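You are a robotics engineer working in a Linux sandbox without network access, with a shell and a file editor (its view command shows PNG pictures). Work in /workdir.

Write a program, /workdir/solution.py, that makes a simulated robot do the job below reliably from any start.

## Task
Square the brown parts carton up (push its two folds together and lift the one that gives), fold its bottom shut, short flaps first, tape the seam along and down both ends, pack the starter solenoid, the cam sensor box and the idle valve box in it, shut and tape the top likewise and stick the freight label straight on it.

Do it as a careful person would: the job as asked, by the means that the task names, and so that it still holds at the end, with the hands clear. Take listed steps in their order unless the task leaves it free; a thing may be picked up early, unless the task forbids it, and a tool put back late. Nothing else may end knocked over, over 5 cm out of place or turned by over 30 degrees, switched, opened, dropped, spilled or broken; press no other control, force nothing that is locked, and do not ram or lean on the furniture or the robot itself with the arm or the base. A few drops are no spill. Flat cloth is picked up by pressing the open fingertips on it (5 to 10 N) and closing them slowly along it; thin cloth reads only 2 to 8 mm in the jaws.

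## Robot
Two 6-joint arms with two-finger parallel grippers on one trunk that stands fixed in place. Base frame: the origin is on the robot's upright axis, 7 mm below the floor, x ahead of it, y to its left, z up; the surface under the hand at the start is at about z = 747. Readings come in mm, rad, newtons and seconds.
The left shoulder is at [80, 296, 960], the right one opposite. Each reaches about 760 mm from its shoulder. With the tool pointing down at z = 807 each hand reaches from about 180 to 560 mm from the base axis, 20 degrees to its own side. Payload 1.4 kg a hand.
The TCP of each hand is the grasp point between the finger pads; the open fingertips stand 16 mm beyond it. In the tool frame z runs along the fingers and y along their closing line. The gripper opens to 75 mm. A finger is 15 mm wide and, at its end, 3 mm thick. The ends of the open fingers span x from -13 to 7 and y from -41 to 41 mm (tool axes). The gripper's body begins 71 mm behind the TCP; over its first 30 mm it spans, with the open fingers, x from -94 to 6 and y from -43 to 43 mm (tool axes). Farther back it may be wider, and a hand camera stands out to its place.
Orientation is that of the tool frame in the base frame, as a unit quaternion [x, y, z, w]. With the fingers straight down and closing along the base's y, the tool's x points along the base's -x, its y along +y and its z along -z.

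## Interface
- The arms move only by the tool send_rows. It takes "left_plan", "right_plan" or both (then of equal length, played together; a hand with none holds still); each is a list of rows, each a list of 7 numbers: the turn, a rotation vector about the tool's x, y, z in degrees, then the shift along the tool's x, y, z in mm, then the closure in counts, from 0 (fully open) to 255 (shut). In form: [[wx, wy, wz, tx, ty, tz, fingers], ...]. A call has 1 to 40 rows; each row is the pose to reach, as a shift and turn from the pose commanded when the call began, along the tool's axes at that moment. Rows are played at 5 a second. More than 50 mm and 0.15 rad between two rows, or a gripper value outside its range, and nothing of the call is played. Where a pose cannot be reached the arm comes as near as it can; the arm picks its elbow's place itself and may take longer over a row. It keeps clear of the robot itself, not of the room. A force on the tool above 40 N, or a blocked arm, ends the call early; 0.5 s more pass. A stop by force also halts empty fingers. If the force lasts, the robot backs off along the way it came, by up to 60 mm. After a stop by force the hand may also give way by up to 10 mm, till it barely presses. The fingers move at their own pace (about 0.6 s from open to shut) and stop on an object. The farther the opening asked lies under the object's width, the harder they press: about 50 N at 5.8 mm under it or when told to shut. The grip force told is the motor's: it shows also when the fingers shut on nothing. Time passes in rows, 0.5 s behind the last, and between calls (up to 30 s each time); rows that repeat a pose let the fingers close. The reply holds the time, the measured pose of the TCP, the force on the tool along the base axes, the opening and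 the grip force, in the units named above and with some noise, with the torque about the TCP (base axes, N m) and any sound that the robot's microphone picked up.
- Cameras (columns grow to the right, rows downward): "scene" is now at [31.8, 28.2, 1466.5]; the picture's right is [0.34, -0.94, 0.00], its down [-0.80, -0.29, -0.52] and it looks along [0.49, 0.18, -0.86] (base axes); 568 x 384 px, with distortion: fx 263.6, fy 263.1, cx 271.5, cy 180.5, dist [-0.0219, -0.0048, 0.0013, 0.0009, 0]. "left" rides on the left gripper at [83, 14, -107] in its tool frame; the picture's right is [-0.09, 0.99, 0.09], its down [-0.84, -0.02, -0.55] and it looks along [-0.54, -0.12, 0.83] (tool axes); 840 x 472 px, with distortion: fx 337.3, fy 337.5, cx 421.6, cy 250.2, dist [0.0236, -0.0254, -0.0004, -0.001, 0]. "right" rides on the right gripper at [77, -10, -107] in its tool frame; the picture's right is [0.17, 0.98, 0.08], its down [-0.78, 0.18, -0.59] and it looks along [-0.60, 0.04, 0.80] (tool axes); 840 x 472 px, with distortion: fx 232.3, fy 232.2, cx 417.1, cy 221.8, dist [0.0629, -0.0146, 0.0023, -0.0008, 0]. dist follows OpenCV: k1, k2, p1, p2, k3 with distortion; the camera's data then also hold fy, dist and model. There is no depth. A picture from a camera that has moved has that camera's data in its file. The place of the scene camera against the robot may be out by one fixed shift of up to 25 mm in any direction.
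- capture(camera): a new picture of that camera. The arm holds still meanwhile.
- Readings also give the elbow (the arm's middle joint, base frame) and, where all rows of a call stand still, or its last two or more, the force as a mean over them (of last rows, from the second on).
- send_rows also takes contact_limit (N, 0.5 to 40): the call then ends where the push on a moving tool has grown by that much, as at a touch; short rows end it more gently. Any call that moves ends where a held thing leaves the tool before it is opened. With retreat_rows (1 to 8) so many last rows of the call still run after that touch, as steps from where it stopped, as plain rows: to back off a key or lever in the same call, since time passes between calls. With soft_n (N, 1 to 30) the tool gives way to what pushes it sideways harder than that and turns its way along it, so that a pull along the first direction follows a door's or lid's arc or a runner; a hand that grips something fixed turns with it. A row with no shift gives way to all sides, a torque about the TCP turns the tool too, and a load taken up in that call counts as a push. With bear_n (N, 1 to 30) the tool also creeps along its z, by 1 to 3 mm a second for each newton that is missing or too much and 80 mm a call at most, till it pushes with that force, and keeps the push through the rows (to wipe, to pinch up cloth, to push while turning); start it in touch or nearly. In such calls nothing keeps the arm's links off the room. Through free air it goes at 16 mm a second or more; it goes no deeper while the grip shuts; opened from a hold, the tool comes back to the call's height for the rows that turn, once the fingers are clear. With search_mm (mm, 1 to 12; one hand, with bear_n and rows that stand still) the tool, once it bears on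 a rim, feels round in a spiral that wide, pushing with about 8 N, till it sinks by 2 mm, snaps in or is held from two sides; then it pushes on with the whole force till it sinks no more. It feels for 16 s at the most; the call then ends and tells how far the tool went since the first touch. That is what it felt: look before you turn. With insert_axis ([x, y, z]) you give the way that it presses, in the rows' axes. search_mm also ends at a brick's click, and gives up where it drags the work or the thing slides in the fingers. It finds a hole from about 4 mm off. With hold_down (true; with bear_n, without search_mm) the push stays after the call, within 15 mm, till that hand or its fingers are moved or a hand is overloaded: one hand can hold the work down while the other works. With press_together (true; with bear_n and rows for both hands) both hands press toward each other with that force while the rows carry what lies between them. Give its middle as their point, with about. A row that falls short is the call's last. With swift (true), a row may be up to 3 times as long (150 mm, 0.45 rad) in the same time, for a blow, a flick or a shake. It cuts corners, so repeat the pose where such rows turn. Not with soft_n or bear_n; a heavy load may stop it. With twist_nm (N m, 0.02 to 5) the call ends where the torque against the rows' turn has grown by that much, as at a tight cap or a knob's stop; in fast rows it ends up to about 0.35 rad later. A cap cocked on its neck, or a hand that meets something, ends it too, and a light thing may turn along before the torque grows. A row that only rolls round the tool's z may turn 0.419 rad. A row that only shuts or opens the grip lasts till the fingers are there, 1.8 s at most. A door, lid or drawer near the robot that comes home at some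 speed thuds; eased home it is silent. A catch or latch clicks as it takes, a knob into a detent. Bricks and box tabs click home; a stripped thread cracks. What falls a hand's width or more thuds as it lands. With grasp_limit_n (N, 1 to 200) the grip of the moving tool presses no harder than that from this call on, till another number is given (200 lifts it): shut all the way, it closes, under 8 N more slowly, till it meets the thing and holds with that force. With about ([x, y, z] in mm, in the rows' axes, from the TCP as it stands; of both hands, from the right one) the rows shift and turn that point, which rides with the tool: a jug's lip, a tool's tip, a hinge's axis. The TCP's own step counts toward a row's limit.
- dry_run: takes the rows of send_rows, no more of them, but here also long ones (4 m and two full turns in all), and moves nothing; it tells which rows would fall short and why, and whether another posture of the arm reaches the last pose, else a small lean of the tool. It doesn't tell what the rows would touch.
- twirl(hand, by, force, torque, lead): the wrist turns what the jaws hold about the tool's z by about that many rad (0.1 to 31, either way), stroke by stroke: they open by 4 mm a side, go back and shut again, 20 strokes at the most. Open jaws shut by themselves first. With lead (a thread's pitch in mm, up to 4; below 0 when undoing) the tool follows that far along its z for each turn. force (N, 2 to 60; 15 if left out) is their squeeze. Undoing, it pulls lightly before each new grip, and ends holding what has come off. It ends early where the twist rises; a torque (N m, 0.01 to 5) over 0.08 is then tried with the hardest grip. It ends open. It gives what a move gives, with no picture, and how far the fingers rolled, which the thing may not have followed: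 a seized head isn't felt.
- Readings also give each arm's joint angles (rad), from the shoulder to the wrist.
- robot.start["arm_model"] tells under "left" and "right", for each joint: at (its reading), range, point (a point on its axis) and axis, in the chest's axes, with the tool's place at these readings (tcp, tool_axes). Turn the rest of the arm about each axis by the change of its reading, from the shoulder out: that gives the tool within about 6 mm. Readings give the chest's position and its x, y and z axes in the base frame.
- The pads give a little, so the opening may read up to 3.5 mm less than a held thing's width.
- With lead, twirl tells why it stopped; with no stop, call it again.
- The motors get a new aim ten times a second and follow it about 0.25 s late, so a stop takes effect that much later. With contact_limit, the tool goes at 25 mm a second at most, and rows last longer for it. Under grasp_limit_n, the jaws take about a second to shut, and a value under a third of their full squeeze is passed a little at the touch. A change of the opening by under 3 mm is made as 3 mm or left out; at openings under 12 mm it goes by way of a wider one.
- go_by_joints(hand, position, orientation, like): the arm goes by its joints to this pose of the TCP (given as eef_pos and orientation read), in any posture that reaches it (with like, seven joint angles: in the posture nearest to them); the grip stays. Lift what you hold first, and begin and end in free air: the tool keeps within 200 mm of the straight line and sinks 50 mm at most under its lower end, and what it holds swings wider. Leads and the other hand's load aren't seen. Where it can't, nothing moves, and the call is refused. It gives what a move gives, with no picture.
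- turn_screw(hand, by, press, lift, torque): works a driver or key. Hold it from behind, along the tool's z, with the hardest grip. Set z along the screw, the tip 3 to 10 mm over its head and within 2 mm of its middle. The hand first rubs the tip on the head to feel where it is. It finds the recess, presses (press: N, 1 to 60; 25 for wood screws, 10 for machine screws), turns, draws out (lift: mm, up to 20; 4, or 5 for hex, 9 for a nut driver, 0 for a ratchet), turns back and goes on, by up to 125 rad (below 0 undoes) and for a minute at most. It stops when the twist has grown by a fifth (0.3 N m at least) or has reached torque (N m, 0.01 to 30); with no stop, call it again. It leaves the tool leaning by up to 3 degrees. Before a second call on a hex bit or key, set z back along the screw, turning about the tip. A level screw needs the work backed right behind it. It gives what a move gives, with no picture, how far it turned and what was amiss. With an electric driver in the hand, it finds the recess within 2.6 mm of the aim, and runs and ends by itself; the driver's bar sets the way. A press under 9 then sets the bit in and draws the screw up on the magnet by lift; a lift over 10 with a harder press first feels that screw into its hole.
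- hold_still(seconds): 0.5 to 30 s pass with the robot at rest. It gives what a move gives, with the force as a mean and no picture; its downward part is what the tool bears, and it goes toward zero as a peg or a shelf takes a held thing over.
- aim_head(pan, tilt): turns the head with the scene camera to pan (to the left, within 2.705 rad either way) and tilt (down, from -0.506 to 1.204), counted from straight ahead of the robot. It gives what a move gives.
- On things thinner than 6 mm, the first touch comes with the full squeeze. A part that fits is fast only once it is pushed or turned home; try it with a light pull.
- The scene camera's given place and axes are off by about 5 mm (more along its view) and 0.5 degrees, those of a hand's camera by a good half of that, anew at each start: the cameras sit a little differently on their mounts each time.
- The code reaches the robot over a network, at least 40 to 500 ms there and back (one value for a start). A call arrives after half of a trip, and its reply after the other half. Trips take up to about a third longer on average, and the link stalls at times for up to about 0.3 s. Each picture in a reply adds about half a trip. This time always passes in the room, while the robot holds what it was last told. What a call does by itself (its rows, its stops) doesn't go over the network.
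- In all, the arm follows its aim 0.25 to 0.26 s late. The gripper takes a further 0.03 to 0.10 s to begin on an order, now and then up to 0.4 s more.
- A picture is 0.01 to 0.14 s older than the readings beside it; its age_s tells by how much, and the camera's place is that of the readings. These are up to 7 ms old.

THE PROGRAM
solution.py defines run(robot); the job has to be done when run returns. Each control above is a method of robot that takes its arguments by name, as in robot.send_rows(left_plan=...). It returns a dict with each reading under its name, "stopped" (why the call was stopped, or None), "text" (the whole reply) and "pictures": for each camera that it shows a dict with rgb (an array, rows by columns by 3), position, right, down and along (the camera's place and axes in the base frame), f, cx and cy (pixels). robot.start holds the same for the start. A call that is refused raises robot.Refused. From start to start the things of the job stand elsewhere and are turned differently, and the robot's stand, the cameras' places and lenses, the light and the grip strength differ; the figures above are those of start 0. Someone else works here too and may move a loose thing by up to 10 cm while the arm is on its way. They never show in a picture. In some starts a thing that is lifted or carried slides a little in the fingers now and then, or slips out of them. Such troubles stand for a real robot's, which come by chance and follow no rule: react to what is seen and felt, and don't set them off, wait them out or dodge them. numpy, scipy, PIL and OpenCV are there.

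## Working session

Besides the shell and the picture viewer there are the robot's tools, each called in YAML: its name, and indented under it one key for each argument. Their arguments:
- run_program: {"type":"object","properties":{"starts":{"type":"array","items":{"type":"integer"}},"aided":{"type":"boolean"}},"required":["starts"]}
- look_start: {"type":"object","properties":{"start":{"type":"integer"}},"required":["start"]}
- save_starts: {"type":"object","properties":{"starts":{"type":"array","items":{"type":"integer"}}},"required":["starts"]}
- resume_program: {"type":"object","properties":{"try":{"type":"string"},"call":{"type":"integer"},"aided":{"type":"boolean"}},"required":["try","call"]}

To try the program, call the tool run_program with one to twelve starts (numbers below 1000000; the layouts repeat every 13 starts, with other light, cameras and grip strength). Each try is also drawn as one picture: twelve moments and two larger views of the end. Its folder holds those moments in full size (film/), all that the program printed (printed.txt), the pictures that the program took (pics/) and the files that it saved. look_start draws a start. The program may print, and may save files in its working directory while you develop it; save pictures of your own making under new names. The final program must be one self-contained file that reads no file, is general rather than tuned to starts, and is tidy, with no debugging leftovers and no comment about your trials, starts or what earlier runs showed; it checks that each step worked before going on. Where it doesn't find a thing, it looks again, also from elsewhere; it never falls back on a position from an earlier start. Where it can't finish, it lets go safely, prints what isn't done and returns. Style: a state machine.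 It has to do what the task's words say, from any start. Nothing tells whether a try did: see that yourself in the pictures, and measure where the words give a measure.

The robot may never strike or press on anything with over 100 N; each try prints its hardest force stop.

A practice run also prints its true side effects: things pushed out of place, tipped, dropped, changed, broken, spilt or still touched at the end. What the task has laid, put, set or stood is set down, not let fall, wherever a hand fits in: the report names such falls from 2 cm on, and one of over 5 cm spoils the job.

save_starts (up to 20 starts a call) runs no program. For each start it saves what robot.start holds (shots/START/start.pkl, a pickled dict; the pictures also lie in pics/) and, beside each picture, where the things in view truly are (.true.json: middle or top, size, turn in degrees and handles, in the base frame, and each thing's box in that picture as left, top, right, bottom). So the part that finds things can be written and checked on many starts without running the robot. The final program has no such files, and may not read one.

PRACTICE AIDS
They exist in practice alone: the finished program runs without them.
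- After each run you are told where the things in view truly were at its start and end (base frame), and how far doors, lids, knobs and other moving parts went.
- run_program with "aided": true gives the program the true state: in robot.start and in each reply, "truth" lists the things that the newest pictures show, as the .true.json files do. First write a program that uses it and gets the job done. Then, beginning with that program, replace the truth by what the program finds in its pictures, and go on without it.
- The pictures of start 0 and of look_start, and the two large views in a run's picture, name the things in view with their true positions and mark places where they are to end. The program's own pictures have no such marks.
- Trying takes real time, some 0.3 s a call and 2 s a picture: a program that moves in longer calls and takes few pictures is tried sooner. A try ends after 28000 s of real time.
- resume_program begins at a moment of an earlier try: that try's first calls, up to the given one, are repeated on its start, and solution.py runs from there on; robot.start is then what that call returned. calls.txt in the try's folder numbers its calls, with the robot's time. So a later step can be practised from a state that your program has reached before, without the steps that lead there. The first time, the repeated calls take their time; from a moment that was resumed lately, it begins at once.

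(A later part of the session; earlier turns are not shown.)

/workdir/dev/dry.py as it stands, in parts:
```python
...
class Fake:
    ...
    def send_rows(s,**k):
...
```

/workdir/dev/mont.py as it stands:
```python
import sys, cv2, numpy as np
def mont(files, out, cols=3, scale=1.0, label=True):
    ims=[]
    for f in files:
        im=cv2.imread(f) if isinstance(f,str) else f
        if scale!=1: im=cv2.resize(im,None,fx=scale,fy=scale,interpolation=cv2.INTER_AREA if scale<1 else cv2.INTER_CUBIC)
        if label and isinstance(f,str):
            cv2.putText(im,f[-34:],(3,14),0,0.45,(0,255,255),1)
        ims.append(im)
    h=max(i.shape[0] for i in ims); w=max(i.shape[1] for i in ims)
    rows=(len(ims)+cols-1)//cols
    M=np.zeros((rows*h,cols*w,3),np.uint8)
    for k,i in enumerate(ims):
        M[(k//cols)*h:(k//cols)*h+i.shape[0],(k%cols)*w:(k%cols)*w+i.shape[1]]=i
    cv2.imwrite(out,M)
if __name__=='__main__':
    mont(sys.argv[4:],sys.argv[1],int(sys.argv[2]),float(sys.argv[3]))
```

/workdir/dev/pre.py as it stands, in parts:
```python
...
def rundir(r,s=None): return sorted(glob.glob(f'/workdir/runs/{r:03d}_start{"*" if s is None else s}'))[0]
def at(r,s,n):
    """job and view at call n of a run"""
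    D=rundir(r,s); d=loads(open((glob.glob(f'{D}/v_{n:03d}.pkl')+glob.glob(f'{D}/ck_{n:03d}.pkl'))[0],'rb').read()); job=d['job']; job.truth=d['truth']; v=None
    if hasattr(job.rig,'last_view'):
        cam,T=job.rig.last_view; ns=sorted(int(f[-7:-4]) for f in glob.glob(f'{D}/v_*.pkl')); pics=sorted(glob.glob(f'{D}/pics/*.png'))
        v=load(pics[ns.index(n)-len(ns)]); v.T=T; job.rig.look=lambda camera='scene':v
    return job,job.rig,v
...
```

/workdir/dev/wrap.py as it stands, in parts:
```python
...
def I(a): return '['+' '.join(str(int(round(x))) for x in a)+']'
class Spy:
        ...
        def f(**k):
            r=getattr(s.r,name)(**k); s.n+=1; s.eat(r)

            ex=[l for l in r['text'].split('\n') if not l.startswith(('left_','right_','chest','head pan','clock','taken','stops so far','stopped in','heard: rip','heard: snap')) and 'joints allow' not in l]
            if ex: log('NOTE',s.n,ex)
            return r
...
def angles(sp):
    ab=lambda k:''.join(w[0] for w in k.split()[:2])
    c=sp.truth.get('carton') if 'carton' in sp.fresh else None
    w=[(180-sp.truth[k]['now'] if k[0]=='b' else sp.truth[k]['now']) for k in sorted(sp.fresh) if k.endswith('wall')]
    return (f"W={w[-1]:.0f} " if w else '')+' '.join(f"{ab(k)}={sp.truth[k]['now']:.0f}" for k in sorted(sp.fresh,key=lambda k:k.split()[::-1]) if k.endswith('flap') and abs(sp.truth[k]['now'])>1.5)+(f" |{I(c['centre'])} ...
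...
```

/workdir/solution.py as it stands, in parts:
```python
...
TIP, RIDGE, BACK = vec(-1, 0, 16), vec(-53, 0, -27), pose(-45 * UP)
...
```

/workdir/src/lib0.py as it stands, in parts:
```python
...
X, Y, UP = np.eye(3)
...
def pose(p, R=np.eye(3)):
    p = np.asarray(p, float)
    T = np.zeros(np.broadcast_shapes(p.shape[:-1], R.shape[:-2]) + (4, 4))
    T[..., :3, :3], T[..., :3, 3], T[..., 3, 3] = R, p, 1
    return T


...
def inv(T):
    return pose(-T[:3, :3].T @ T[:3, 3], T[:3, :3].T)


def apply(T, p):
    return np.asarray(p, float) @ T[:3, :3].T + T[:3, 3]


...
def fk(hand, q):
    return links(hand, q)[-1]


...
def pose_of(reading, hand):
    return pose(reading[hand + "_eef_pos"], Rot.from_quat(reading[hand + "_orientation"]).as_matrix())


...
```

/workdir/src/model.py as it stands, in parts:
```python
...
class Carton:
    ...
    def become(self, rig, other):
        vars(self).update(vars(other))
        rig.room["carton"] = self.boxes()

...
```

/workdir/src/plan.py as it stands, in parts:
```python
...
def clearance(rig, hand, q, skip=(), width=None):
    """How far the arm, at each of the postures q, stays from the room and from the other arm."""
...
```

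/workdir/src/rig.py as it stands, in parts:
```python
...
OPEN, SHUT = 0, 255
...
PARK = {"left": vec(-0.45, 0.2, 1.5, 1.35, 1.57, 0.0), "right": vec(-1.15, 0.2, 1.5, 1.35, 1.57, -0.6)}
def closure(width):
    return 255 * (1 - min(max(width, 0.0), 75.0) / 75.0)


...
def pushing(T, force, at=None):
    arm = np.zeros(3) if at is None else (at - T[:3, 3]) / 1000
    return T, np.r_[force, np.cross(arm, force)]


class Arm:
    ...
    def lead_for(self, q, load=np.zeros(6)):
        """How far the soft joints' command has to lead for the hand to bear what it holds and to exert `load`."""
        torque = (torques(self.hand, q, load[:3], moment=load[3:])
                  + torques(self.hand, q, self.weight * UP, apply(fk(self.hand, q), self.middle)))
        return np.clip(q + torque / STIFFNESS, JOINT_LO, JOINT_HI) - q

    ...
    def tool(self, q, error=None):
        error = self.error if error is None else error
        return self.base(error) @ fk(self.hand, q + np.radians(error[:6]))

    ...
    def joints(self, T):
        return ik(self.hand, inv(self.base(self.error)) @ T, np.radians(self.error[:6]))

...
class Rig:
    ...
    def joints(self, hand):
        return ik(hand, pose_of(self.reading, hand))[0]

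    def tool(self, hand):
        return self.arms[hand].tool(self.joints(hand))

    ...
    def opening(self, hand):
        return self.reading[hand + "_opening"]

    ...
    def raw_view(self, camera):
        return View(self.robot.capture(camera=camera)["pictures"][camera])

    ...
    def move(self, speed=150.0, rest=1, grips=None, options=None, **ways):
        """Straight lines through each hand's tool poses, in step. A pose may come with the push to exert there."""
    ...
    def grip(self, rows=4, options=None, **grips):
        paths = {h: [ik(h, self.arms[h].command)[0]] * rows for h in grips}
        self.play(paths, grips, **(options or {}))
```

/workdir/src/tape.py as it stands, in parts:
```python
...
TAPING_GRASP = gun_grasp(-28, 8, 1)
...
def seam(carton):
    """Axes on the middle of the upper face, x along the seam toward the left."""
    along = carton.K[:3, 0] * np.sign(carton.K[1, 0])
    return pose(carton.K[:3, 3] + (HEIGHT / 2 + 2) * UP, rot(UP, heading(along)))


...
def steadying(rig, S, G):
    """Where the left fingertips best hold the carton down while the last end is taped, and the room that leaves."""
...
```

View /tmp/m.jpg

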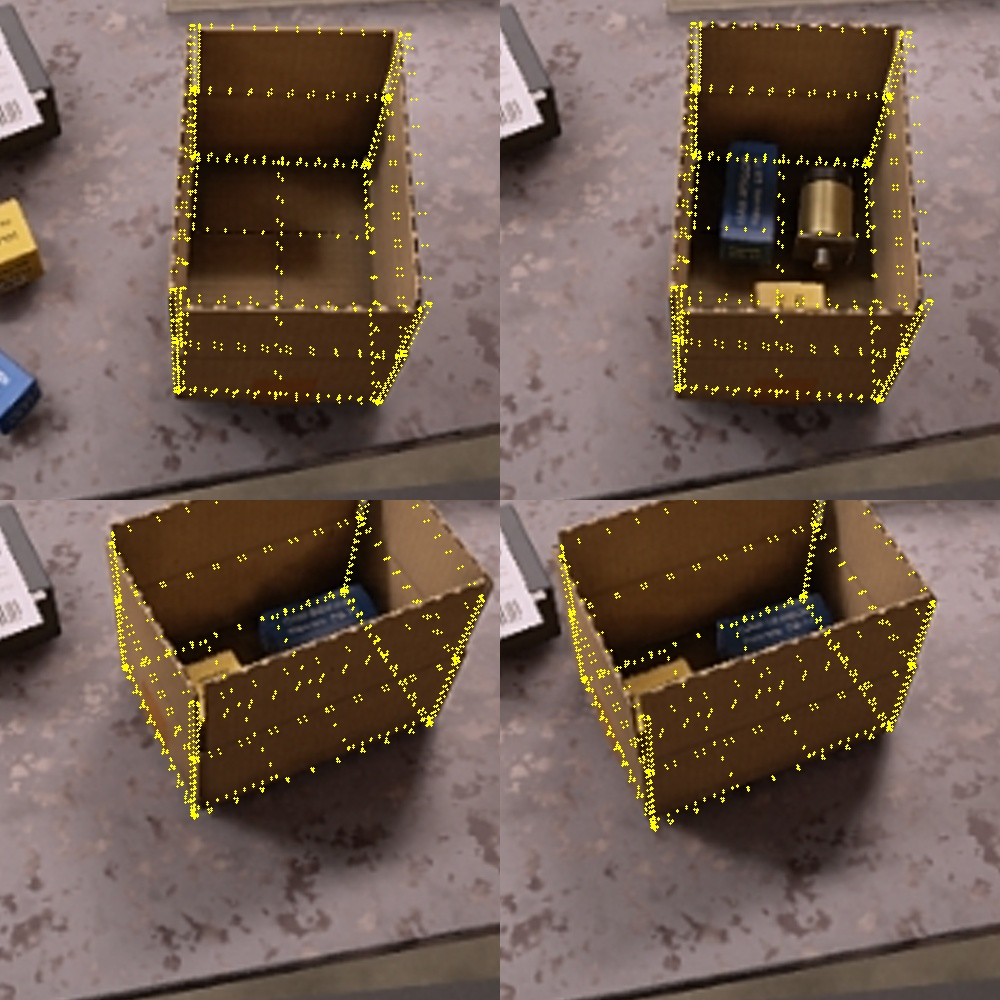

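```bash
cd /workdir && awk '/^== .* fold_bottom_long 0/{p=1} /^== .* pack 0/{p=0} p' runs/085_start60/moves.txt | grep -v -E "park|travel|reach_for|pinch|roller" | cut -c1-170 | tail -48
```

```text
185 press_shut 1 3
  188 press_shut<fold_long l[471 -117 933] d[1 5 6] r[2 -1 1] F[-2 2 13] o0.0
  189 press_shut<fold_long l[482 -106 1024] d[0 0 1] r[0 0 0] F[-1 1 0] o0.0
191  seen 0 [483 -108 146] d [2 1 0] 86 [88 47 88 47] [82] |  |[517 -37 864] y146 t90
== 191 tape_bottom 0 417 s cpu 28
191 tape 1
193  confirm gun [430 -570 32] [433 -571 32] 1.0 0.78 T[425 -559 761 32 0]
  194 lift_gun<tape r[418 -602 765] d[0 -2 2] r[0 0 0] F[0 0 0] o55.1
  195 lift_gun<tape r[417 -601 763] d[-1 -1 0] r[0 0 0] F[0 -1 1] o21.9
  196 tape<tape r[420 -599 833] d[2 0 -1] r[0 0 0] F[1 0 -4] o21.9
197  grasp [-1.8 -0.1 -0.6] [0.  0.8 0. ] 1.0
  201 shut_flaps<tape l[433 -74 974] d[-2 0 3] r[0 0 0] F[1 0 0] o75.1
  202 shut_flaps<tape l[432 -73 948] d[-3 2 -3] r[1 1 0] F[0 0 8] o65.1
  203 shut_flaps<tape l[436 -76 931] d[2 -1 4] r[0 -1 0] F[0 0 15] o50.2
204  grasp [-0.5  0.4 -0.6] [0.  1.1 0. ] 1.0
  205 up_the_far_end<tape r[618 -198 1054] d[0 0 1] r[0 0 0] F[0 0 -4] o21.9 l[443 -80 934] d[6 -4 0] r[-1 -2 0] F[0 -1 15] o50.2
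  206 up_the_far_end<tape r[588 -179 1051] d[0 -1 -1] r[0 1 0] F[4 -3 -3] o21.9 l[445 -82 935] d[7 -6 2] r[-1 -2 0] F[-4 2 16] o50.2 rip
  207 up_the_far_end<tape r[588 -180 1069] d[0 -1 -6] r[0 1 0] F[3 -3 -5] o21.9 l[445 -82 935] d[7 -6 2] r[-1 -2 0] F[-2 3 16] o50.2 rip
  208 up_the_far_end<tape r[589 -180 1093] d[1 -2 -7] r[0 1 0] F[4 -3 -4] o21.9 l[445 -82 935] d[7 -6 2] r[-1 -2 0] F[-4 2 16] o50.2 rip
  209 up_the_far_end<tape r[593 -183 1103] d[0 -1 2] r[0 0 -1] F[0 -1 -4] o21.9 l[443 -81 933] d[6 -4 0] r[-1 -1 0] F[0 0 16] o50.2
  210 up_the_far_end<tape r[514 -126 1114] d[1 1 -1] r[1 1 0] F[1 0 -4] o21.9 l[440 -75 929] d[5 0 3] r[0 -1 0] F[0 0 16] o50.2
  211 along_the_seam<tape r[511 -126 1096] d[-1 0 -1] r[0 1 0] F[-1 1 2] o21.9 l[440 -75 929] d[5 0 3] r[0 -1 0] F[0 -1 17] o50.2 rip
  212 along_the_seam<tape r[485 -107 1094] d[1 1 -3] r[0 1 0] F[1 0 4] o21.9 l[442 -76 930] d[7 -1 4] r[0 -2 0] F[0 0 16] o50.2 rip
  213 along_the_seam<tape r[461 -90 1094] d[1 0 -3] r[0 1 0] F[1 1 5] o21.9 l[346 -11 993] d[1 2 -4] r[0 0 0] F[0 2 1] o50.2 rip
  215 along_the_seam<tape r[327 1 1081] d[-3 2 -1] r[0 1 1] F[1 0 5] o21.9 rip rip
  217 down_the_near_end<tape l[533 -54 927] d[-1 2 2] r[1 1 0] F[-3 3 17] o0.0
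  218 down_the_near_end<tape r[304 16 1072] d[-3 1 0] r[1 1 1] F[0 -1 4] o21.9 l[532 -55 926] d[-3 1 1] r[0 1 0] F[-3 2 18] o0.0 rip
  219 down_the_near_end<tape r[269 41 1050] d[0 1 4] r[1 0 0] F[0 1 -4] o21.9 l[532 -55 926] d[-3 1 1] r[0 2 0] F[-2 2 18] o0.0
  220 settle<down_the_near_end r[272 40 1044] d[0 1 4] r[1 0 0] F[0 0 -4] o21.9 l[532 -55 926] d[-3 1 1] r[0 2 0] F[-2 2 17] o0.0
  221 down_the_near_end<tape r[276 36 1043] d[1 -1 3] r[0 0 -1] F[-3 2 -5] o21.9 l[529 -55 923] d[-5 1 -2] r[0 2 0] F[1 0 17] o0.0 rip
  222 down_the_near_end<tape r[277 37 1002] d[2 0 8] r[1 -1 -1] F[-4 3 -3] o21.9 l[529 -55 923] d[-5 1 -2] r[0 2 0] F[0 0 19] o0.0 rip
  223 down_the_near_end<tape r[256 49 1131] d[1 0 2] r[0 0 0] F[1 0 -5] o21.9 l[531 -56 926] d[-3 1 1] r[0 1 0] F[-2 2 17] o0.0 snap
  224 down_the_near_end<tape l[532 -53 946] d[-2 3 -14] r[1 2 0] F[0 0 -2] o0.0
  227 lay_gun<tape r[418 -602 768] d[2 -1 6] r[0 -1 0] F[-2 2 -3] o21.9
  228 lay_gun<tape r[424 -600 774] d[8 0 11] r[1 -3 0] F[0 -2 0] o54.8
  229 lay_gun<tape r[416 -602 821] d[0 -1 -1] r[0 0 0] F[2 -2 0] o54.8
231  seen 0 [537 -20 159] d [54 88 14] 90 [90 90 90 90] [61] | W=88  |[555 61 864] y158 t90
== 232 turn_over 0 515 s cpu 30
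233  place settle [395 -115 175] 17
233 drag [395 -115 175]
  237 drag<settle l[305 -47 934] d[4 -2 4] r[-1 -1 0] F[2 2 6] o0.0 r[479 -192 929] d[2 -1 1] r[0 0 -1] F[2 1 4] o0.0
  238 drag<settle l[303 -43 962] d[2 2 -3] r[0 0 0] F[-1 0 0] o0.0 r[477 -191 961] d[0 0 -2] r[0 0 0] F[0 -1 0] o0.0
241  seen 0 [401 -115 173] d [6 0 -2] 90 [90 90 90 90] [75] |  |[401 -28 864] y173 t90
241 roll_over
  245 roll_over<turn_over l[411 -16 839] d[-1 1 1] r[0 0 0] F[1 6 1] o0.0 r[392 -215 840] d[1 -2 1] r[0 0 0] F[0 -6 0] o0.0
  247 roll_over<turn_over l[402 -14 816] d[-2 -1 0] r[0 0 -1] F[1 6 0] o0.0 r[376 -212 815] d[-1 0 0] r[0 0 0] F[0 -5 0] o0.0
  248 roll_over<turn_over l[405 5 814] d[-1 0 -2] r[0 0 0] F[1 -1 -1] o0.0 r[374 -230 814] d[0 1 -2] r[0 0 0] F[0 1 0] o0.0
251  seen 0 [400 -114 -9] d [-2 1 -2] 90 [0 0 0 0] [63 29] |  |[392 -27 785] y-8 t90
```

```bash
cd /workdir && awk '$1>=214 && $1<=232' runs/085_start60/moves.txt | grep -E "park|travel|NOTE" | cut -c1-150; for d in runs/08[1345]_*; do grep -A8 -E "^[0-9]+ tape -?1" $d/log.txt | grep seen | awk '{printf "%s %s %s | ", $8,$9,$10}'; echo " $(basename $d)"; done | grep '\['; ls runs/085_start60 | grep -E "v_(19|20|21|22|23)"
```

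```text
  214 travel<park l[347 436 1008] d[-1 -1 1] r[0 0 0] F[0 0 0] o50.2
  216 travel<down_the_near_end l[533 -56 963] d[-2 1 3] r[0 0 0] F[-2 0 0] o0.0
  225 travel<park l[349 436 1007] d[1 -2 0] r[0 0 0] F[0 -1 0] o0.0
  226 travel<tape r[415 -601 816] d[0 0 4] r[0 0 0] F[1 0 -3] o21.9
  230 travel<park r[168 -610 1004] d[2 1 -2] r[0 0 0] F[0 -3 1] o54.8
[-60 37 -4] | [1 -1 1] | [43 -12 -32] | [0 0 0] |  081_start0
[-1 -1 1] | [10 1 0] |  083_start3
[0 0 1] | [7 9 -4] | [1 0 -1] |  083_start4
[0 3 -1] |  083_start6
[1 -2 2] | [8 2 -3] |  084_start41
[0 0 0] |  084_start44
[0 0 0] | [0 0 0] | [0 0 0] | [0 0 0] | [3 -3 1] | [2 4 -1] |  084_start46
[32 91 17] | [0 0 0] | [1 0 0] |  084_start47
[32 88 14] | [8 0 1] | [3 33 3] |  084_start48
[0 -2 2] | [5 5 -2] |  084_start49
[0 0 0] | [0 0 0] | [1 -1 0] | [0 0 0] | [1 -1 0] |  084_start50
[0 0 1] | [0 0 0] | [0 0 1] | [0 0 0] | [1 0 0] |  084_start51
[1 -3 2] | [4 7 -4] |  085_start53
[3 -4 2] | [4 3 -3] | [6 21 5] |  085_start55
[3 -3 1] | [1 2 -2] | [0 0 0] |  085_start57
[1 -2 1] | [-1 7 -3] |  085_start58
[3 -4 2] | [2 -2 -3] |  085_start59
[54 88 14] | [6 0 -2] |  085_start60
v_191.pkl
v_193.pkl
v_197.pkl
v_199.pkl
v_204.pkl
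v_231.pkl
v_232.pkl
v_233.pkl
v_236.pkl
```

```bash
cd /workdir && for d in runs/08[345]_*; do grep -A1 -E "down_the_near_end.*snap" $d/moves.txt | grep -v -e '--' | awk 'NR%2==1{i=index($0," l["); printf "%s => ", substr($0,i)} NR%2==0{print $1, substr($0,index($0," l["))}' | sed "s#^#$(basename $d | cut -c1-3,10-) #; s/o0.0//g; s/snap//"; done
```

```text
0833  l[478 -106 940] d[-1 0 -2] r[0 1 1] F[0 1 18]   => roller     roller [175 60 45] [177 -3 62]
0834  l[553 -122 934] d[-2 0 -4] r[1 0 0] F[0 0 17]   => roller     roller [175 60 45] [177 -3 61]
0834  l[517 -63 863] d[-3 4 -1] r[0 1 0] F[-2 2 18]   => roller     roller [175 60 45] [176 -1 60]
08441  l[575 -75 940] d[-3 1 -2] r[0 1 0] F[-2 1 17]   => roller     roller [175 60 45] [177 -3 59]
08441  l[525 -68 862] d[0 2 -3] r[1 1 0] F[1 0 15]   rip snap => roller     roller [175 60 45] [176 -2 60]
08446  l[547 -55 940] d[-2 0 -2] r[0 1 0] F[-2 0 17]   => roller     roller [175 60 45] [174 -3 62]
08446  l[549 -54 941] d[-1 1 -1] r[0 1 0] F[-1 0 17]   => roller     roller [175 60 45] [175 -3 61]
08446  l[549 -55 941] d[-1 1 -1] r[0 1 0] F[0 -1 17]   => roller     roller [175 60 45] [175 -2 62]
08447  l[509 -42 923] d[-2 2 -1] r[0 1 0] F[-2 0 17]   => roller     roller [175 60 45] [174 -1 61]
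08448  l[500 -49 941] d[-3 1 -1] r[0 2 0] F[-1 1 17]   => roller     roller [175 60 45] [176 -2 64]
08448  l[504 -72 864] d[-5 1 0] r[0 2 0] F[0 -1 18]   => roller     roller [175 60 45] [177 -1 60]
08449  l[503 -41 939] d[-5 -2 -2] r[0 2 0] F[1 -1 17]   => roller     roller [175 60 45] [176 -3 60]
08450  l[567 -88 931] d[-2 1 -3] r[1 0 0] F[0 0 16]   => roller     roller [175 60 45] [176 -1 61]
08450  l[545 -62 932] d[-2 0 -3] r[0 1 0] F[1 1 16]   => roller     roller [175 60 45] [176 -2 59]
08450  l[543 -63 931] d[-4 1 -3] r[0 1 0] F[0 0 17]   => roller     roller [175 60 45] [178 -1 60]
08451  l[492 -43 941] d[-3 0 -1] r[0 1 0] F[-1 1 18]   => roller     roller [175 60 45] [177 -2 60]
08451  l[490 -43 941] d[-4 1 -1] r[0 2 0] F[0 1 16]   => roller     roller [175 60 45] [177 0 62]
08451  l[484 -54 941] d[-4 0 -1] r[0 1 0] F[0 0 17]   => roller     roller [175 60 45] [179 -2 63]
08553  l[536 -56 930] d[-2 1 -2] r[0 2 0] F[0 0 17]   => roller     roller [175 60 45] [175 -2 60]
08555  l[507 -31 939] d[0 1 -2] r[0 1 1] F[0 -1 17]   => roller     roller [175 60 45] [176 -2 60]
08555  l[515 -91 861] d[-3 2 -2] r[1 2 0] F[-1 0 16]   => roller     roller [175 60 45] [176 0 59]
08557  l[538 -52 925] d[-1 2 -3] r[0 1 1] F[1 0 17]   => roller     roller [175 60 45] [177 -3 60]
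08557  l[556 34 849] d[-2 1 -3] r[0 1 0] F[0 0 16]   => roller     roller [175 60 45] [175 -2 61]
08558  l[533 -54 934] d[-2 1 -2] r[0 1 0] F[0 -2 17]   => roller     roller [175 60 45] [178 -4 60]
08559  l[509 -44 942] d[1 0 0] r[0 0 0] F[-1 0 16]   => roller     roller [175 60 45] [177 -4 63]
08560  l[531 -56 926] d[-3 1 1] r[0 1 0] F[-2 2 17]   => roller     roller [175 60 45] [174 -1 62]
```

```bash
cd /workdir && for d in runs/08[345]_*; do grep -A2 -E "down_the_near_end.*snap" $d/moves.txt | grep -v -E -e '--|roller|snap' | sed -E "s#^ *([0-9]+) [^ ]* #$(basename $d | cut -c1-3,10-) \1 #; s/o0.0//g" | head -1; done; cat > /tmp/t.py <<'E'
exec(open('/workdir/dev/pre.py').read())
for r,s,n in ((85,60,204),(85,53,207)):
    n=max(k for k in (int(f[-7:-4]) for f in glob.glob(rundir(r,s)+'/v_*.pkl')) if k<=n+3)
    job,rig,v=at(r,s,n); c=job.carton; c.square=90.; c.bottom[:]=90; c.become(rig,c); S=seam(c); T,room=steadying(rig,S,TAPING_GRASP); a=rig.arms['left']
    print(inv(S)@T, room, [ (np.round(q,2).tolist(),round(float(m),3)) for q,m in map(a.joints,(T,pose(35*UP)@T))])
    q=np.linspace(a.joints(pose(35*UP)@T)[0],PARK['left'],30); print(I(clearance(rig,'left',q,('arm',),0))); print([I(apply(inv(S)@a.tool(x),TIP)) for x in q[:12]])
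E
python3 /tmp/t.py
```

```text
0833 219 l[477 -108 975] d[-2 -1 -2] r[0 1 0] F[-4 2 -2] 
0834 213 l[552 -123 974] d[-3 -1 0] r[0 0 0] F[-2 3 -1] 
08441 224 l[577 -76 980] d[-1 1 3] r[-1 0 0] F[-2 1 -1] 
08446 231 l[548 -55 974] d[-2 0 -4] r[0 1 0] F[0 0 0] 
08447 221 l[508 -40 945] d[-2 4 -14] r[1 2 0] F[-1 0 -2] 
08448 233 l[500 -49 962] d[-3 2 -15] r[1 2 0] F[4 -2 -2] 
08449 229 l[510 -40 975] d[2 -1 -1] r[0 0 0] F[-1 0 -1] 
08450 224 l[567 -89 969] d[-2 -1 0] r[0 0 0] F[-1 0 0] 
08451 239 l[494 -43 977] d[-1 0 0] r[0 0 0] F[-2 2 -1] 
08553 227 l[538 -57 961] d[-1 -1 -6] r[0 1 0] F[0 0 -1] 
08555 231 l[507 -32 972] d[0 0 -4] r[0 1 0] F[-3 0 0] 
08557 242 l[538 -54 958] d[-1 0 -4] r[0 1 0] F[0 1 0] 
08558 225 l[533 -55 966] d[-1 1 -5] r[0 1 0] F[-4 3 -1] 
08559 258 l[505 -45 981] d[-2 -1 4] r[-1 1 0] F[-2 1 0] 
08560 224 l[532 -53 946] d[-2 3 -14] r[1 2 0] F[0 0 -2] 
[[  0.7   0.2  -0.7 -13. ]
 [  0.7  -0.6   0.5 -71.4]
 [ -0.3  -0.8  -0.5   7.7]
 [  0.    0.    0.    1. ]] 26.527761927382926 [([0.42, 0.84, 1.26, 0.24, 0.88, 0.62], 0.611), ([0.42, 0.81, 1.18, 0.35, 0.88, 0.62], 0.516)]
[32 34 42 55 71 88 105 117 119 121 122 121 118 115 112 109 103 98 92 88 83 79 76 72 66 61 56 51 48 41]
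['[-25 -64 35]', '[-20 -85 36]', '[-14 -105 36]', '[-7 -125 37]', '[1 -145 37]', '[10 -164 38]', '[20 -183 38]', '[31 -201 39]', '[42 -218 39]', '[55 -235 40]', '[69 -251 41]', '[83 -266 41]']
[[  0.7   0.2  -0.7 -12.9]
 [  0.7  -0.6   0.5 -71.2]
 [ -0.3  -0.8  -0.5   7.7]
 [  0.    0.    0.    1. ]] 25.591090542935206 [([0.45, 0.78, 1.32, 0.08, 0.95, 0.76], 0.697), ([0.45, 0.75, 1.24, 0.2, 0.95, 0.76], 0.591)]
[32 32 39 52 68 84 100 117 119 120 121 122 120 117 115 112 109 104 99 94 90 86 82 79 76 71 66 61 57 50]
['[-25 -64 35]', '[-19 -85 34]', '[-13 -105 33]', '[-5 -125 33]', '[4 -144 32]', '[14 -163 31]', '[25 -181 31]', '[37 -199 30]', '[50 -216 30]', '[64 -232 29]', '[79 -247 29]', '[94 -261 29]']
```

```bash
cd /workdir && cat > /tmp/x.py <<'E'
def main(job):
    rig=job.rig; rig.reading=SPY.start; c=job.carton; S=seam(c)
    def snap(tag):
        for cam in ('left','scene'):
            cv2.imwrite(f'z_{tag}_{cam}.png',rig.raw_view(cam).rgb[...,::-1])
        print(tag,I(apply(inv(S)@rig.tool('left'),TIP)),I(rig.reading['left_ft_force']),angles(SPY))
    snap('a')
    for k,h in enumerate((45,25,25,25)):
        up=pose_of(rig.reading,'left')[:3,:3].T@UP
        rig.reading=SPY.send_rows(left_plan=[[0,0,0,*(up*h*min(s,1)).tolist(),255] for s in (.33,.66,1,1,1)]); snap('bcde'[k])
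E
./mk runs/085_start60/v_204.pkl /tmp/x.py
```

```text
(no output)
```

resume_program:
  try: "085_start60"
  call: 223
  aided: true

```text
start 60: the program ran to its end; ended at 500 s after 14 calls; force stops 0; side effects: wj carton front bottom is still touched; wj tape gun is still touched; picture: runs/086_start60/film.png
truly, at the start (base frame, mm): brown parts carton middle [378.0, -123.0, 734.0], turned -96.0 degrees; starter solenoid middle [320.0, 281.0, 756.0], turned 68.0 degrees; brown parts carton inside top [334.0, -118.0, 816.0], turned -96.0 degrees; cam sensor box middle [309.0, 148.0, 752.0], turned 46.0 degrees; idle valve box middle [412.0, 137.0, 757.0], turned 110.0 degrees; freight label middle [549.0, 137.0, 808.0], turned -69.0 degrees; brown parts carton left wall middle [382.0, -88.0, 741.0], turned to 2.0 degrees (shut 90.0, open 0.0); brown parts carton front bottom flap middle [287.0, -113.0, 734.0], turned to 0.0 degrees (shut 90.0, open 0.0); brown parts carton left bottom flap middle [295.0, -79.0, 741.0], turned to 0.0 degrees (shut 90.0, open 0.0); brown parts carton back wall middle [362.0, -282.0, 744.0], turned to 178.0 degrees (shut 90.0, open 0.0); brown parts carton front top flap middle [469.0, -132.0, 734.0], turned to 0.0 degrees (shut 90.0, open 0.0); brown parts carton left top flap middle [469.0, -97.0, 741.0], turned to 0.0 degrees (shut 90.0, open 0.0); brown parts carton back bottom flap middle [271.0, -272.0, 744.0], turned to 0.0 degrees (shut 90.0, open 0.0); brown parts carton back top flap middle [453.0, -291.0, 744.0], turned to 0.0 degrees (shut 90.0, open 0.0); label feeder middle [574.0, 146.0, 770.0], turned -69.0 degrees; red tape gun middle [470.0, -464.0, 761.0], turned -20.0 degrees
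truly, at the end (base frame, mm): brown parts carton middle [510.0, -28.0, 864.0], turned 147.0 degrees; starter solenoid middle [320.0, 281.0, 756.0], turned 68.0 degrees; brown parts carton inside top [466.0, -97.0, 909.0], turned 147.0 degrees; cam sensor box middle [309.0, 148.0, 752.0], turned 46.0 degrees; idle valve box middle [412.0, 137.0, 757.0], turned 110.0 degrees; freight label middle [548.0, 139.0, 808.0], turned -71.0 degrees; brown parts carton front bottom flap middle [488.0, -62.0, 914.0], turned to 90.3 degrees (shut 90.0, open 0.0); red tape gun middle [270.0, 33.0, 1113.0], turned -31.0 degrees; brown parts carton back bottom flap middle [438.0, -128.0, 914.0], turned to 90.3 degrees (shut 90.0, open 0.0); brown parts carton right bottom flap middle [398.0, -55.0, 911.0], turned to 90.0 degrees (shut 90.0, open 0.0); brown parts carton left wall middle [561.0, -158.0, 864.0], turned to 87.6 degrees (shut 90.0, open 0.0); brown parts carton right wall middle [365.0, -32.0, 864.0], turned to 87.6 degrees (shut 90.0, open 0.0); brown parts carton back wall middle [416.0, -162.0, 864.0], turned to 92.4 degrees (shut 90.0, open 0.0); brown parts carton back top flap middle [417.0, -161.0, 773.0], turned to 1.1 degrees (shut 90.0, open 0.0); label feeder middle [573.0, 147.0, 770.0], turned -70.0 degrees; leaflet middle [776.0, -247.0, 865.0], turned -92.0 degrees
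truly, parts that move: brown parts carton left wall turns from 90 (shut) to 0 (open) degrees: 2 at the start, 2 to 135 on the way, 87.6 at the end; brown parts carton front bottom flap turns from 90 (shut) to 0 (open) degrees: 0 at the start, 0 to 90.3 on the way, 90.3 at the end; brown parts carton left bottom flap turns from 90 (shut) to 0 (open) degrees: 0 at the start, -5.6 to 165.9 on the way, 90 at the end; brown parts carton back wall turns from 90 (shut) to 0 (open) degrees: 178 at the start, 45 to 178 on the way, 92.4 at the end; brown parts carton front top flap turns from 90 (shut) to 0 (open) degrees: 0 at the start, 0 to 2.2 on the way, 0.8 at the end; brown parts carton left top flap turns from 90 (shut) to 0 (open) degrees: 0 at the start, 0 to 0 on the way, 0 at the end; brown parts carton back bottom flap turns from 90 (shut) to 0 (open) degrees: 0 at the start, -2.3 to 90.3 on the way, 90.3 at the end; brown parts carton back top flap turns from 90 (shut) to 0 (open) degrees: 0 at the start, -0.1 to 3.6 on the way, 1.1 at the end
a [-22 -63 0] [-2 2 18] W=88 bb=90 fb=90 lb=90 rb=90 |[517 -38 864] y146 t90
b [-22 -63 2] [-1 0 10] W=88 bb=90 fb=90 lb=90 rb=90 |[517 -38 864] y146 t90
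c [-21 -63 4] [0 -2 8] W=88 bb=90 fb=90 lb=90 rb=90 |[516 -36 864] y146 t90
d [-16 -64 6] [-1 -1 5] W=88 bb=90 fb=90 lb=90 rb=90 |[514 -33 864] y147 t90
e [-8 -65 9] [0 -1 3] W=88 bb=90 fb=90 lb=90 rb=90 |[510 -28 864] y147 t90
```

```bash
cd /workdir && cat > /tmp/x.py <<'E'
def main(job):
    rig=job.rig; rig.reading=SPY.start; c=job.carton; S=seam(c); a=rig.arms['left']
    T,_=steadying(rig,S,TAPING_GRASP); a.load=pushing(T,-17*UP,apply(T,TIP))[1]; q=a.joints(T)[0]; a.lead=a.lead_for(q,a.load); a.command=fk('left',q+a.lead); a.grip=SHUT
    print(np.round(q,2).tolist(),np.round(a.lead,2).tolist())
    def snap(tag):
        for cam in ('left','scene'):
            cv2.imwrite(f'z_{tag}_{cam}.png',rig.raw_view(cam).rgb[...,::-1])
        print(tag,I(apply(inv(S)@rig.tool('left'),TIP)),I(rig.reading['left_ft_force']),angles(SPY)[-26:])
    snap('a')
    rig.move(left=[T,pose(35*UP)@T]); snap('b')
    rig.move(left=[pose(60*UP)@T]); snap('c')
    rig.move(left=[pose(90*UP)@T]); snap('d')
E
./mk runs/085_start60/v_204.pkl /tmp/x.py
```

```text
(no output)
```

resume_program:
  try: "085_start60"
  call: 223
  aided: true

```text
start 60: the program ran to its end; ended at 498 s after 11 calls; force stops 0; side effects: wj carton front bottom is still touched; wj tape gun is still touched; picture: runs/087_start60/film.png
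truly, at the start (base frame, mm): brown parts carton middle [378.0, -123.0, 734.0], turned -96.0 degrees; starter solenoid middle [320.0, 281.0, 756.0], turned 68.0 degrees; brown parts carton inside top [334.0, -118.0, 816.0], turned -96.0 degrees; cam sensor box middle [309.0, 148.0, 752.0], turned 46.0 degrees; idle valve box middle [412.0, 137.0, 757.0], turned 110.0 degrees; freight label middle [549.0, 137.0, 808.0], turned -69.0 degrees; brown parts carton left wall middle [382.0, -88.0, 741.0], turned to 2.0 degrees (shut 90.0, open 0.0); brown parts carton front bottom flap middle [287.0, -113.0, 734.0], turned to 0.0 degrees (shut 90.0, open 0.0); brown parts carton left bottom flap middle [295.0, -79.0, 741.0], turned to 0.0 degrees (shut 90.0, open 0.0); brown parts carton back wall middle [362.0, -282.0, 744.0], turned to 178.0 degrees (shut 90.0, open 0.0); brown parts carton front top flap middle [469.0, -132.0, 734.0], turned to 0.0 degrees (shut 90.0, open 0.0); brown parts carton left top flap middle [469.0, -97.0, 741.0], turned to 0.0 degrees (shut 90.0, open 0.0); brown parts carton back bottom flap middle [271.0, -272.0, 744.0], turned to 0.0 degrees (shut 90.0, open 0.0); brown parts carton back top flap middle [453.0, -291.0, 744.0], turned to 0.0 degrees (shut 90.0, open 0.0); label feeder middle [574.0, 146.0, 770.0], turned -69.0 degrees; red tape gun middle [470.0, -464.0, 761.0], turned -20.0 degrees
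truly, at the end (base frame, mm): brown parts carton middle [527.0, -37.0, 933.0], turned 146.0 degrees; starter solenoid middle [320.0, 281.0, 756.0], turned 68.0 degrees; brown parts carton inside top [476.0, -103.0, 975.0], turned 146.0 degrees; cam sensor box middle [309.0, 148.0, 752.0], turned 46.0 degrees; idle valve box middle [412.0, 137.0, 757.0], turned 110.0 degrees; freight label middle [548.0, 139.0, 808.0], turned -71.0 degrees; brown parts carton front bottom flap middle [498.0, -69.0, 982.0], turned to 90.3 degrees (shut 90.0, open 0.0); red tape gun middle [270.0, 34.0, 1113.0], turned -31.0 degrees; brown parts carton left bottom flap middle [537.0, -143.0, 985.0], turned to 90.0 degrees (shut 90.0, open 0.0); brown parts carton back bottom flap middle [447.0, -133.0, 978.0], turned to 90.3 degrees (shut 90.0, open 0.0); brown parts carton right bottom flap middle [410.0, -60.0, 968.0], turned to 90.0 degrees (shut 90.0, open 0.0); brown parts carton left wall middle [574.0, -168.0, 943.0], turned to 87.6 degrees (shut 90.0, open 0.0); brown parts carton right wall middle [382.0, -38.0, 917.0], turned to 87.6 degrees (shut 90.0, open 0.0); brown parts carton back wall middle [430.0, -169.0, 927.0], turned to 92.4 degrees (shut 90.0, open 0.0); brown parts carton right top flap middle [391.0, -41.0, 830.0], turned to -0.1 degrees (shut 90.0, open 0.0); brown parts carton back top flap middle [440.0, -171.0, 836.0], turned to 1.4 degrees (shut 90.0, open 0.0)
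truly, parts that move: brown parts carton left wall turns from 90 (shut) to 0 (open) degrees: 2 at the start, 2 to 87.6 on the way, 87.6 at the end; brown parts carton front bottom flap turns from 90 (shut) to 0 (open) degrees: 0 at the start, 0 to 90.3 on the way, 90.3 at the end; brown parts carton left bottom flap turns from 90 (shut) to 0 (open) degrees: 0 at the start, 0 to 90 on the way, 90 at the end; brown parts carton back wall turns from 90 (shut) to 0 (open) degrees: 178 at the start, 92.4 to 178 on the way, 92.4 at the end; brown parts carton front top flap turns from 90 (shut) to 0 (open) degrees: 0 at the start, 0 to 0 on the way, 0 at the end; brown parts carton left top flap turns from 90 (shut) to 0 (open) degrees: 0 at the start, 0 to 0 on the way, 0 at the end; brown parts carton back bottom flap turns from 90 (shut) to 0 (open) degrees: 0 at the start, 0 to 90.3 on the way, 90.3 at the end; brown parts carton back top flap turns from 90 (shut) to 0 (open) degrees: 0 at the start, 0 to 1.5 on the way, 1.4 at the end
[0.42, 0.84, 1.26, 0.24, 0.88, 0.62] [0.0, 0.12, 0.08, 0.2, 0.16, -0.06]
a [-22 -63 0] [-2 2 18] 90 |[517 -38 864] y146 t90
b [-22 -65 19] [0 0 -2] 90 |[520 -35 876] y146 t91
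c [-23 -66 49] [0 -1 -1] 90 |[524 -36 905] y146 t92
d [-24 -65 78] [-1 0 -1] 90 |[527 -37 933] y146 t92
```

```bash
cd /workdir && python3 -c "
import cv2,sys,numpy as np; sys.path.insert(0,'dev'); from mont import mont
D='runs/087_start60'
mont([cv2.imread(f'{D}/z_{k}_left.png')[40:340,240:640] for k in 'abc']+[cv2.resize(cv2.imread(f'{D}/z_{k}_scene.png')[60:260,150:417],(400,300)) for k in 'abc'],'/tmp/m.jpg',3)"
```

```text
(no output)
```

View /tmp/m.jpg

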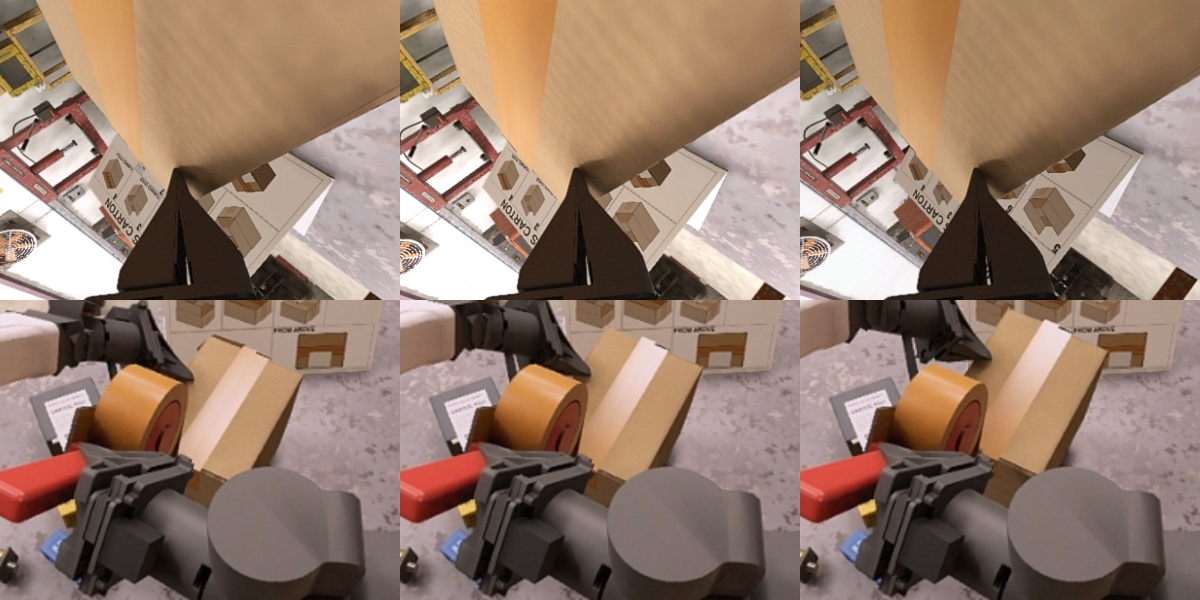

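```bash
cd /workdir && cat > /tmp/x.py <<'E'
def main(job):
    rig=job.rig; rig.reading=SPY.start; c=job.carton; S=seam(c); a=rig.arms['left']
    T,_=steadying(rig,S,TAPING_GRASP); a.load=pushing(T,-17*UP,apply(T,TIP))[1]; q=a.joints(T)[0]; a.lead=a.lead_for(q,a.load); a.command=fk('left',q+a.lead); a.grip=SHUT
    P=lambda f,g:pushing(T,g*S[:3,0]-f*UP,apply(T,TIP))
    def free():
        rig.move(left=[T]); rig.grip(left=closure(14)); rig.move(left=[pose(35*UP)@T]); return round((rig.tool('left')-T)[2,3])
    print('freed',free())
    for g in (255,248,255,248):
        out=[]
        for k in range(5):
            rig.grip(left=g)
            try:
                rig.move(speed=100,left=[T,P(15,0)]); rig.move(speed=70,rest=2,left=[P(17,0),P(17,4.5)]); o=(rig.opening('left'),rig.reading['left_grip_force']); rig.move(speed=70,rest=2,left=[P(17,0)]); rig.move(left=[T,pose(35*UP)@T])
            except Failed as e: print(e)
            out.append(round((rig.tool('left')-T)[2,3]))
            if out[-1]<26: out.append(('freed',free()))
        print(g,o,out)
E
./mk runs/085_start60/v_204.pkl /tmp/x.py
```

```text
(no output)
```

resume_program:
  try: "085_start60"
  call: 223

```text
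start 60: the program ran to its end; ended at 758 s after 163 calls; force stops 0; side effects: wj carton front bottom is still touched; wj tape gun is still touched; picture: runs/088_start60/film.png
truly, at the start (base frame, mm): brown parts carton middle [378.0, -123.0, 734.0], turned -96.0 degrees; starter solenoid middle [320.0, 281.0, 756.0], turned 68.0 degrees; brown parts carton inside top [334.0, -118.0, 816.0], turned -96.0 degrees; cam sensor box middle [309.0, 148.0, 752.0], turned 46.0 degrees; idle valve box middle [412.0, 137.0, 757.0], turned 110.0 degrees; freight label middle [549.0, 137.0, 808.0], turned -69.0 degrees; brown parts carton left wall middle [382.0, -88.0, 741.0], turned to 2.0 degrees (shut 90.0, open 0.0); brown parts carton front bottom flap middle [287.0, -113.0, 734.0], turned to 0.0 degrees (shut 90.0, open 0.0); brown parts carton left bottom flap middle [295.0, -79.0, 741.0], turned to 0.0 degrees (shut 90.0, open 0.0); brown parts carton back wall middle [362.0, -282.0, 744.0], turned to 178.0 degrees (shut 90.0, open 0.0); brown parts carton front top flap middle [469.0, -132.0, 734.0], turned to 0.0 degrees (shut 90.0, open 0.0); brown parts carton left top flap middle [469.0, -97.0, 741.0], turned to 0.0 degrees (shut 90.0, open 0.0); brown parts carton back bottom flap middle [271.0, -272.0, 744.0], turned to 0.0 degrees (shut 90.0, open 0.0); brown parts carton back top flap middle [453.0, -291.0, 744.0], turned to 0.0 degrees (shut 90.0, open 0.0); label feeder middle [574.0, 146.0, 770.0], turned -69.0 degrees; red tape gun middle [470.0, -464.0, 761.0], turned -20.0 degrees
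truly, at the end (base frame, mm): brown parts carton middle [523.0, -33.0, 869.0], turned 141.0 degrees; starter solenoid middle [320.0, 281.0, 756.0], turned 68.0 degrees; brown parts carton inside top [471.0, -95.0, 913.0], turned 141.0 degrees; cam sensor box middle [309.0, 148.0, 752.0], turned 46.0 degrees; idle valve box middle [412.0, 137.0, 757.0], turned 110.0 degrees; freight label middle [548.0, 139.0, 808.0], turned -71.0 degrees; brown parts carton front bottom flap middle [496.0, -63.0, 919.0], turned to 89.9 degrees (shut 90.0, open 0.0); red tape gun middle [270.0, 33.0, 1114.0], turned -31.0 degrees; brown parts carton back bottom flap middle [440.0, -123.0, 919.0], turned to 89.7 degrees (shut 90.0, open 0.0); brown parts carton right bottom flap middle [408.0, -47.0, 912.0], turned to 89.7 degrees (shut 90.0, open 0.0); brown parts carton right wall middle [378.0, -21.0, 864.0], turned to 87.6 degrees (shut 90.0, open 0.0); brown parts carton back wall middle [416.0, -156.0, 869.0], turned to 92.4 degrees (shut 90.0, open 0.0); brown parts carton back top flap middle [419.0, -158.0, 777.0], turned to 1.1 degrees (shut 90.0, open 0.0); label feeder middle [573.0, 147.0, 770.0], turned -70.0 degrees; leaflet middle [776.0, -247.0, 865.0], turned -92.0 degrees
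truly, parts that move: brown parts carton left wall turns from 90 (shut) to 0 (open) degrees: 2 at the start, 2 to 2 on the way, 2 at the end; brown parts carton front bottom flap turns from 90 (shut) to 0 (open) degrees: 0 at the start, 0 to 90.3 on the way, 89.9 at the end; brown parts carton left bottom flap turns from 90 (shut) to 0 (open) degrees: 0 at the start, 0 to 0 on the way, 0 at the end; brown parts carton back wall turns from 90 (shut) to 0 (open) degrees: 178 at the start, 92.4 to 178 on the way, 92.4 at the end; brown parts carton front top flap turns from 90 (shut) to 0 (open) degrees: 0 at the start, 0 to 0 on the way, 0 at the end; brown parts carton left top flap turns from 90 (shut) to 0 (open) degrees: 0 at the start, 0 to 0 on the way, 0 at the end; brown parts carton back bottom flap turns from 90 (shut) to 0 (open) degrees: 0 at the start, 0 to 90.3 on the way, 89.7 at the end; brown parts carton back top flap turns from 90 (shut) to 0 (open) degrees: 0 at the start, 0 to 2.1 on the way, 1.1 at the end
freed 19
255 (0.0, 44.2) [20, ('freed', 19), 19, ('freed', 21), 19, ('freed', 19), 21, ('freed', 22), 21, ('freed', 20)]
248 (0.3, 0.0) [21, ('freed', 19), 21, ('freed', 19), 19, ('freed', 19), 19, ('freed', 19), 20, ('freed', 19)]
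255 (0.0, 44.0) [20, ('freed', 19), 18, ('freed', 18), 19, ('freed', 18), 19, ('freed', 19), 19, ('freed', 19)]
248 (1.6, 0.0) [20, ('freed', 19), 20, ('freed', 22), 21, ('freed', 20), 19, ('freed', 21), 20, ('freed', 19)]
```

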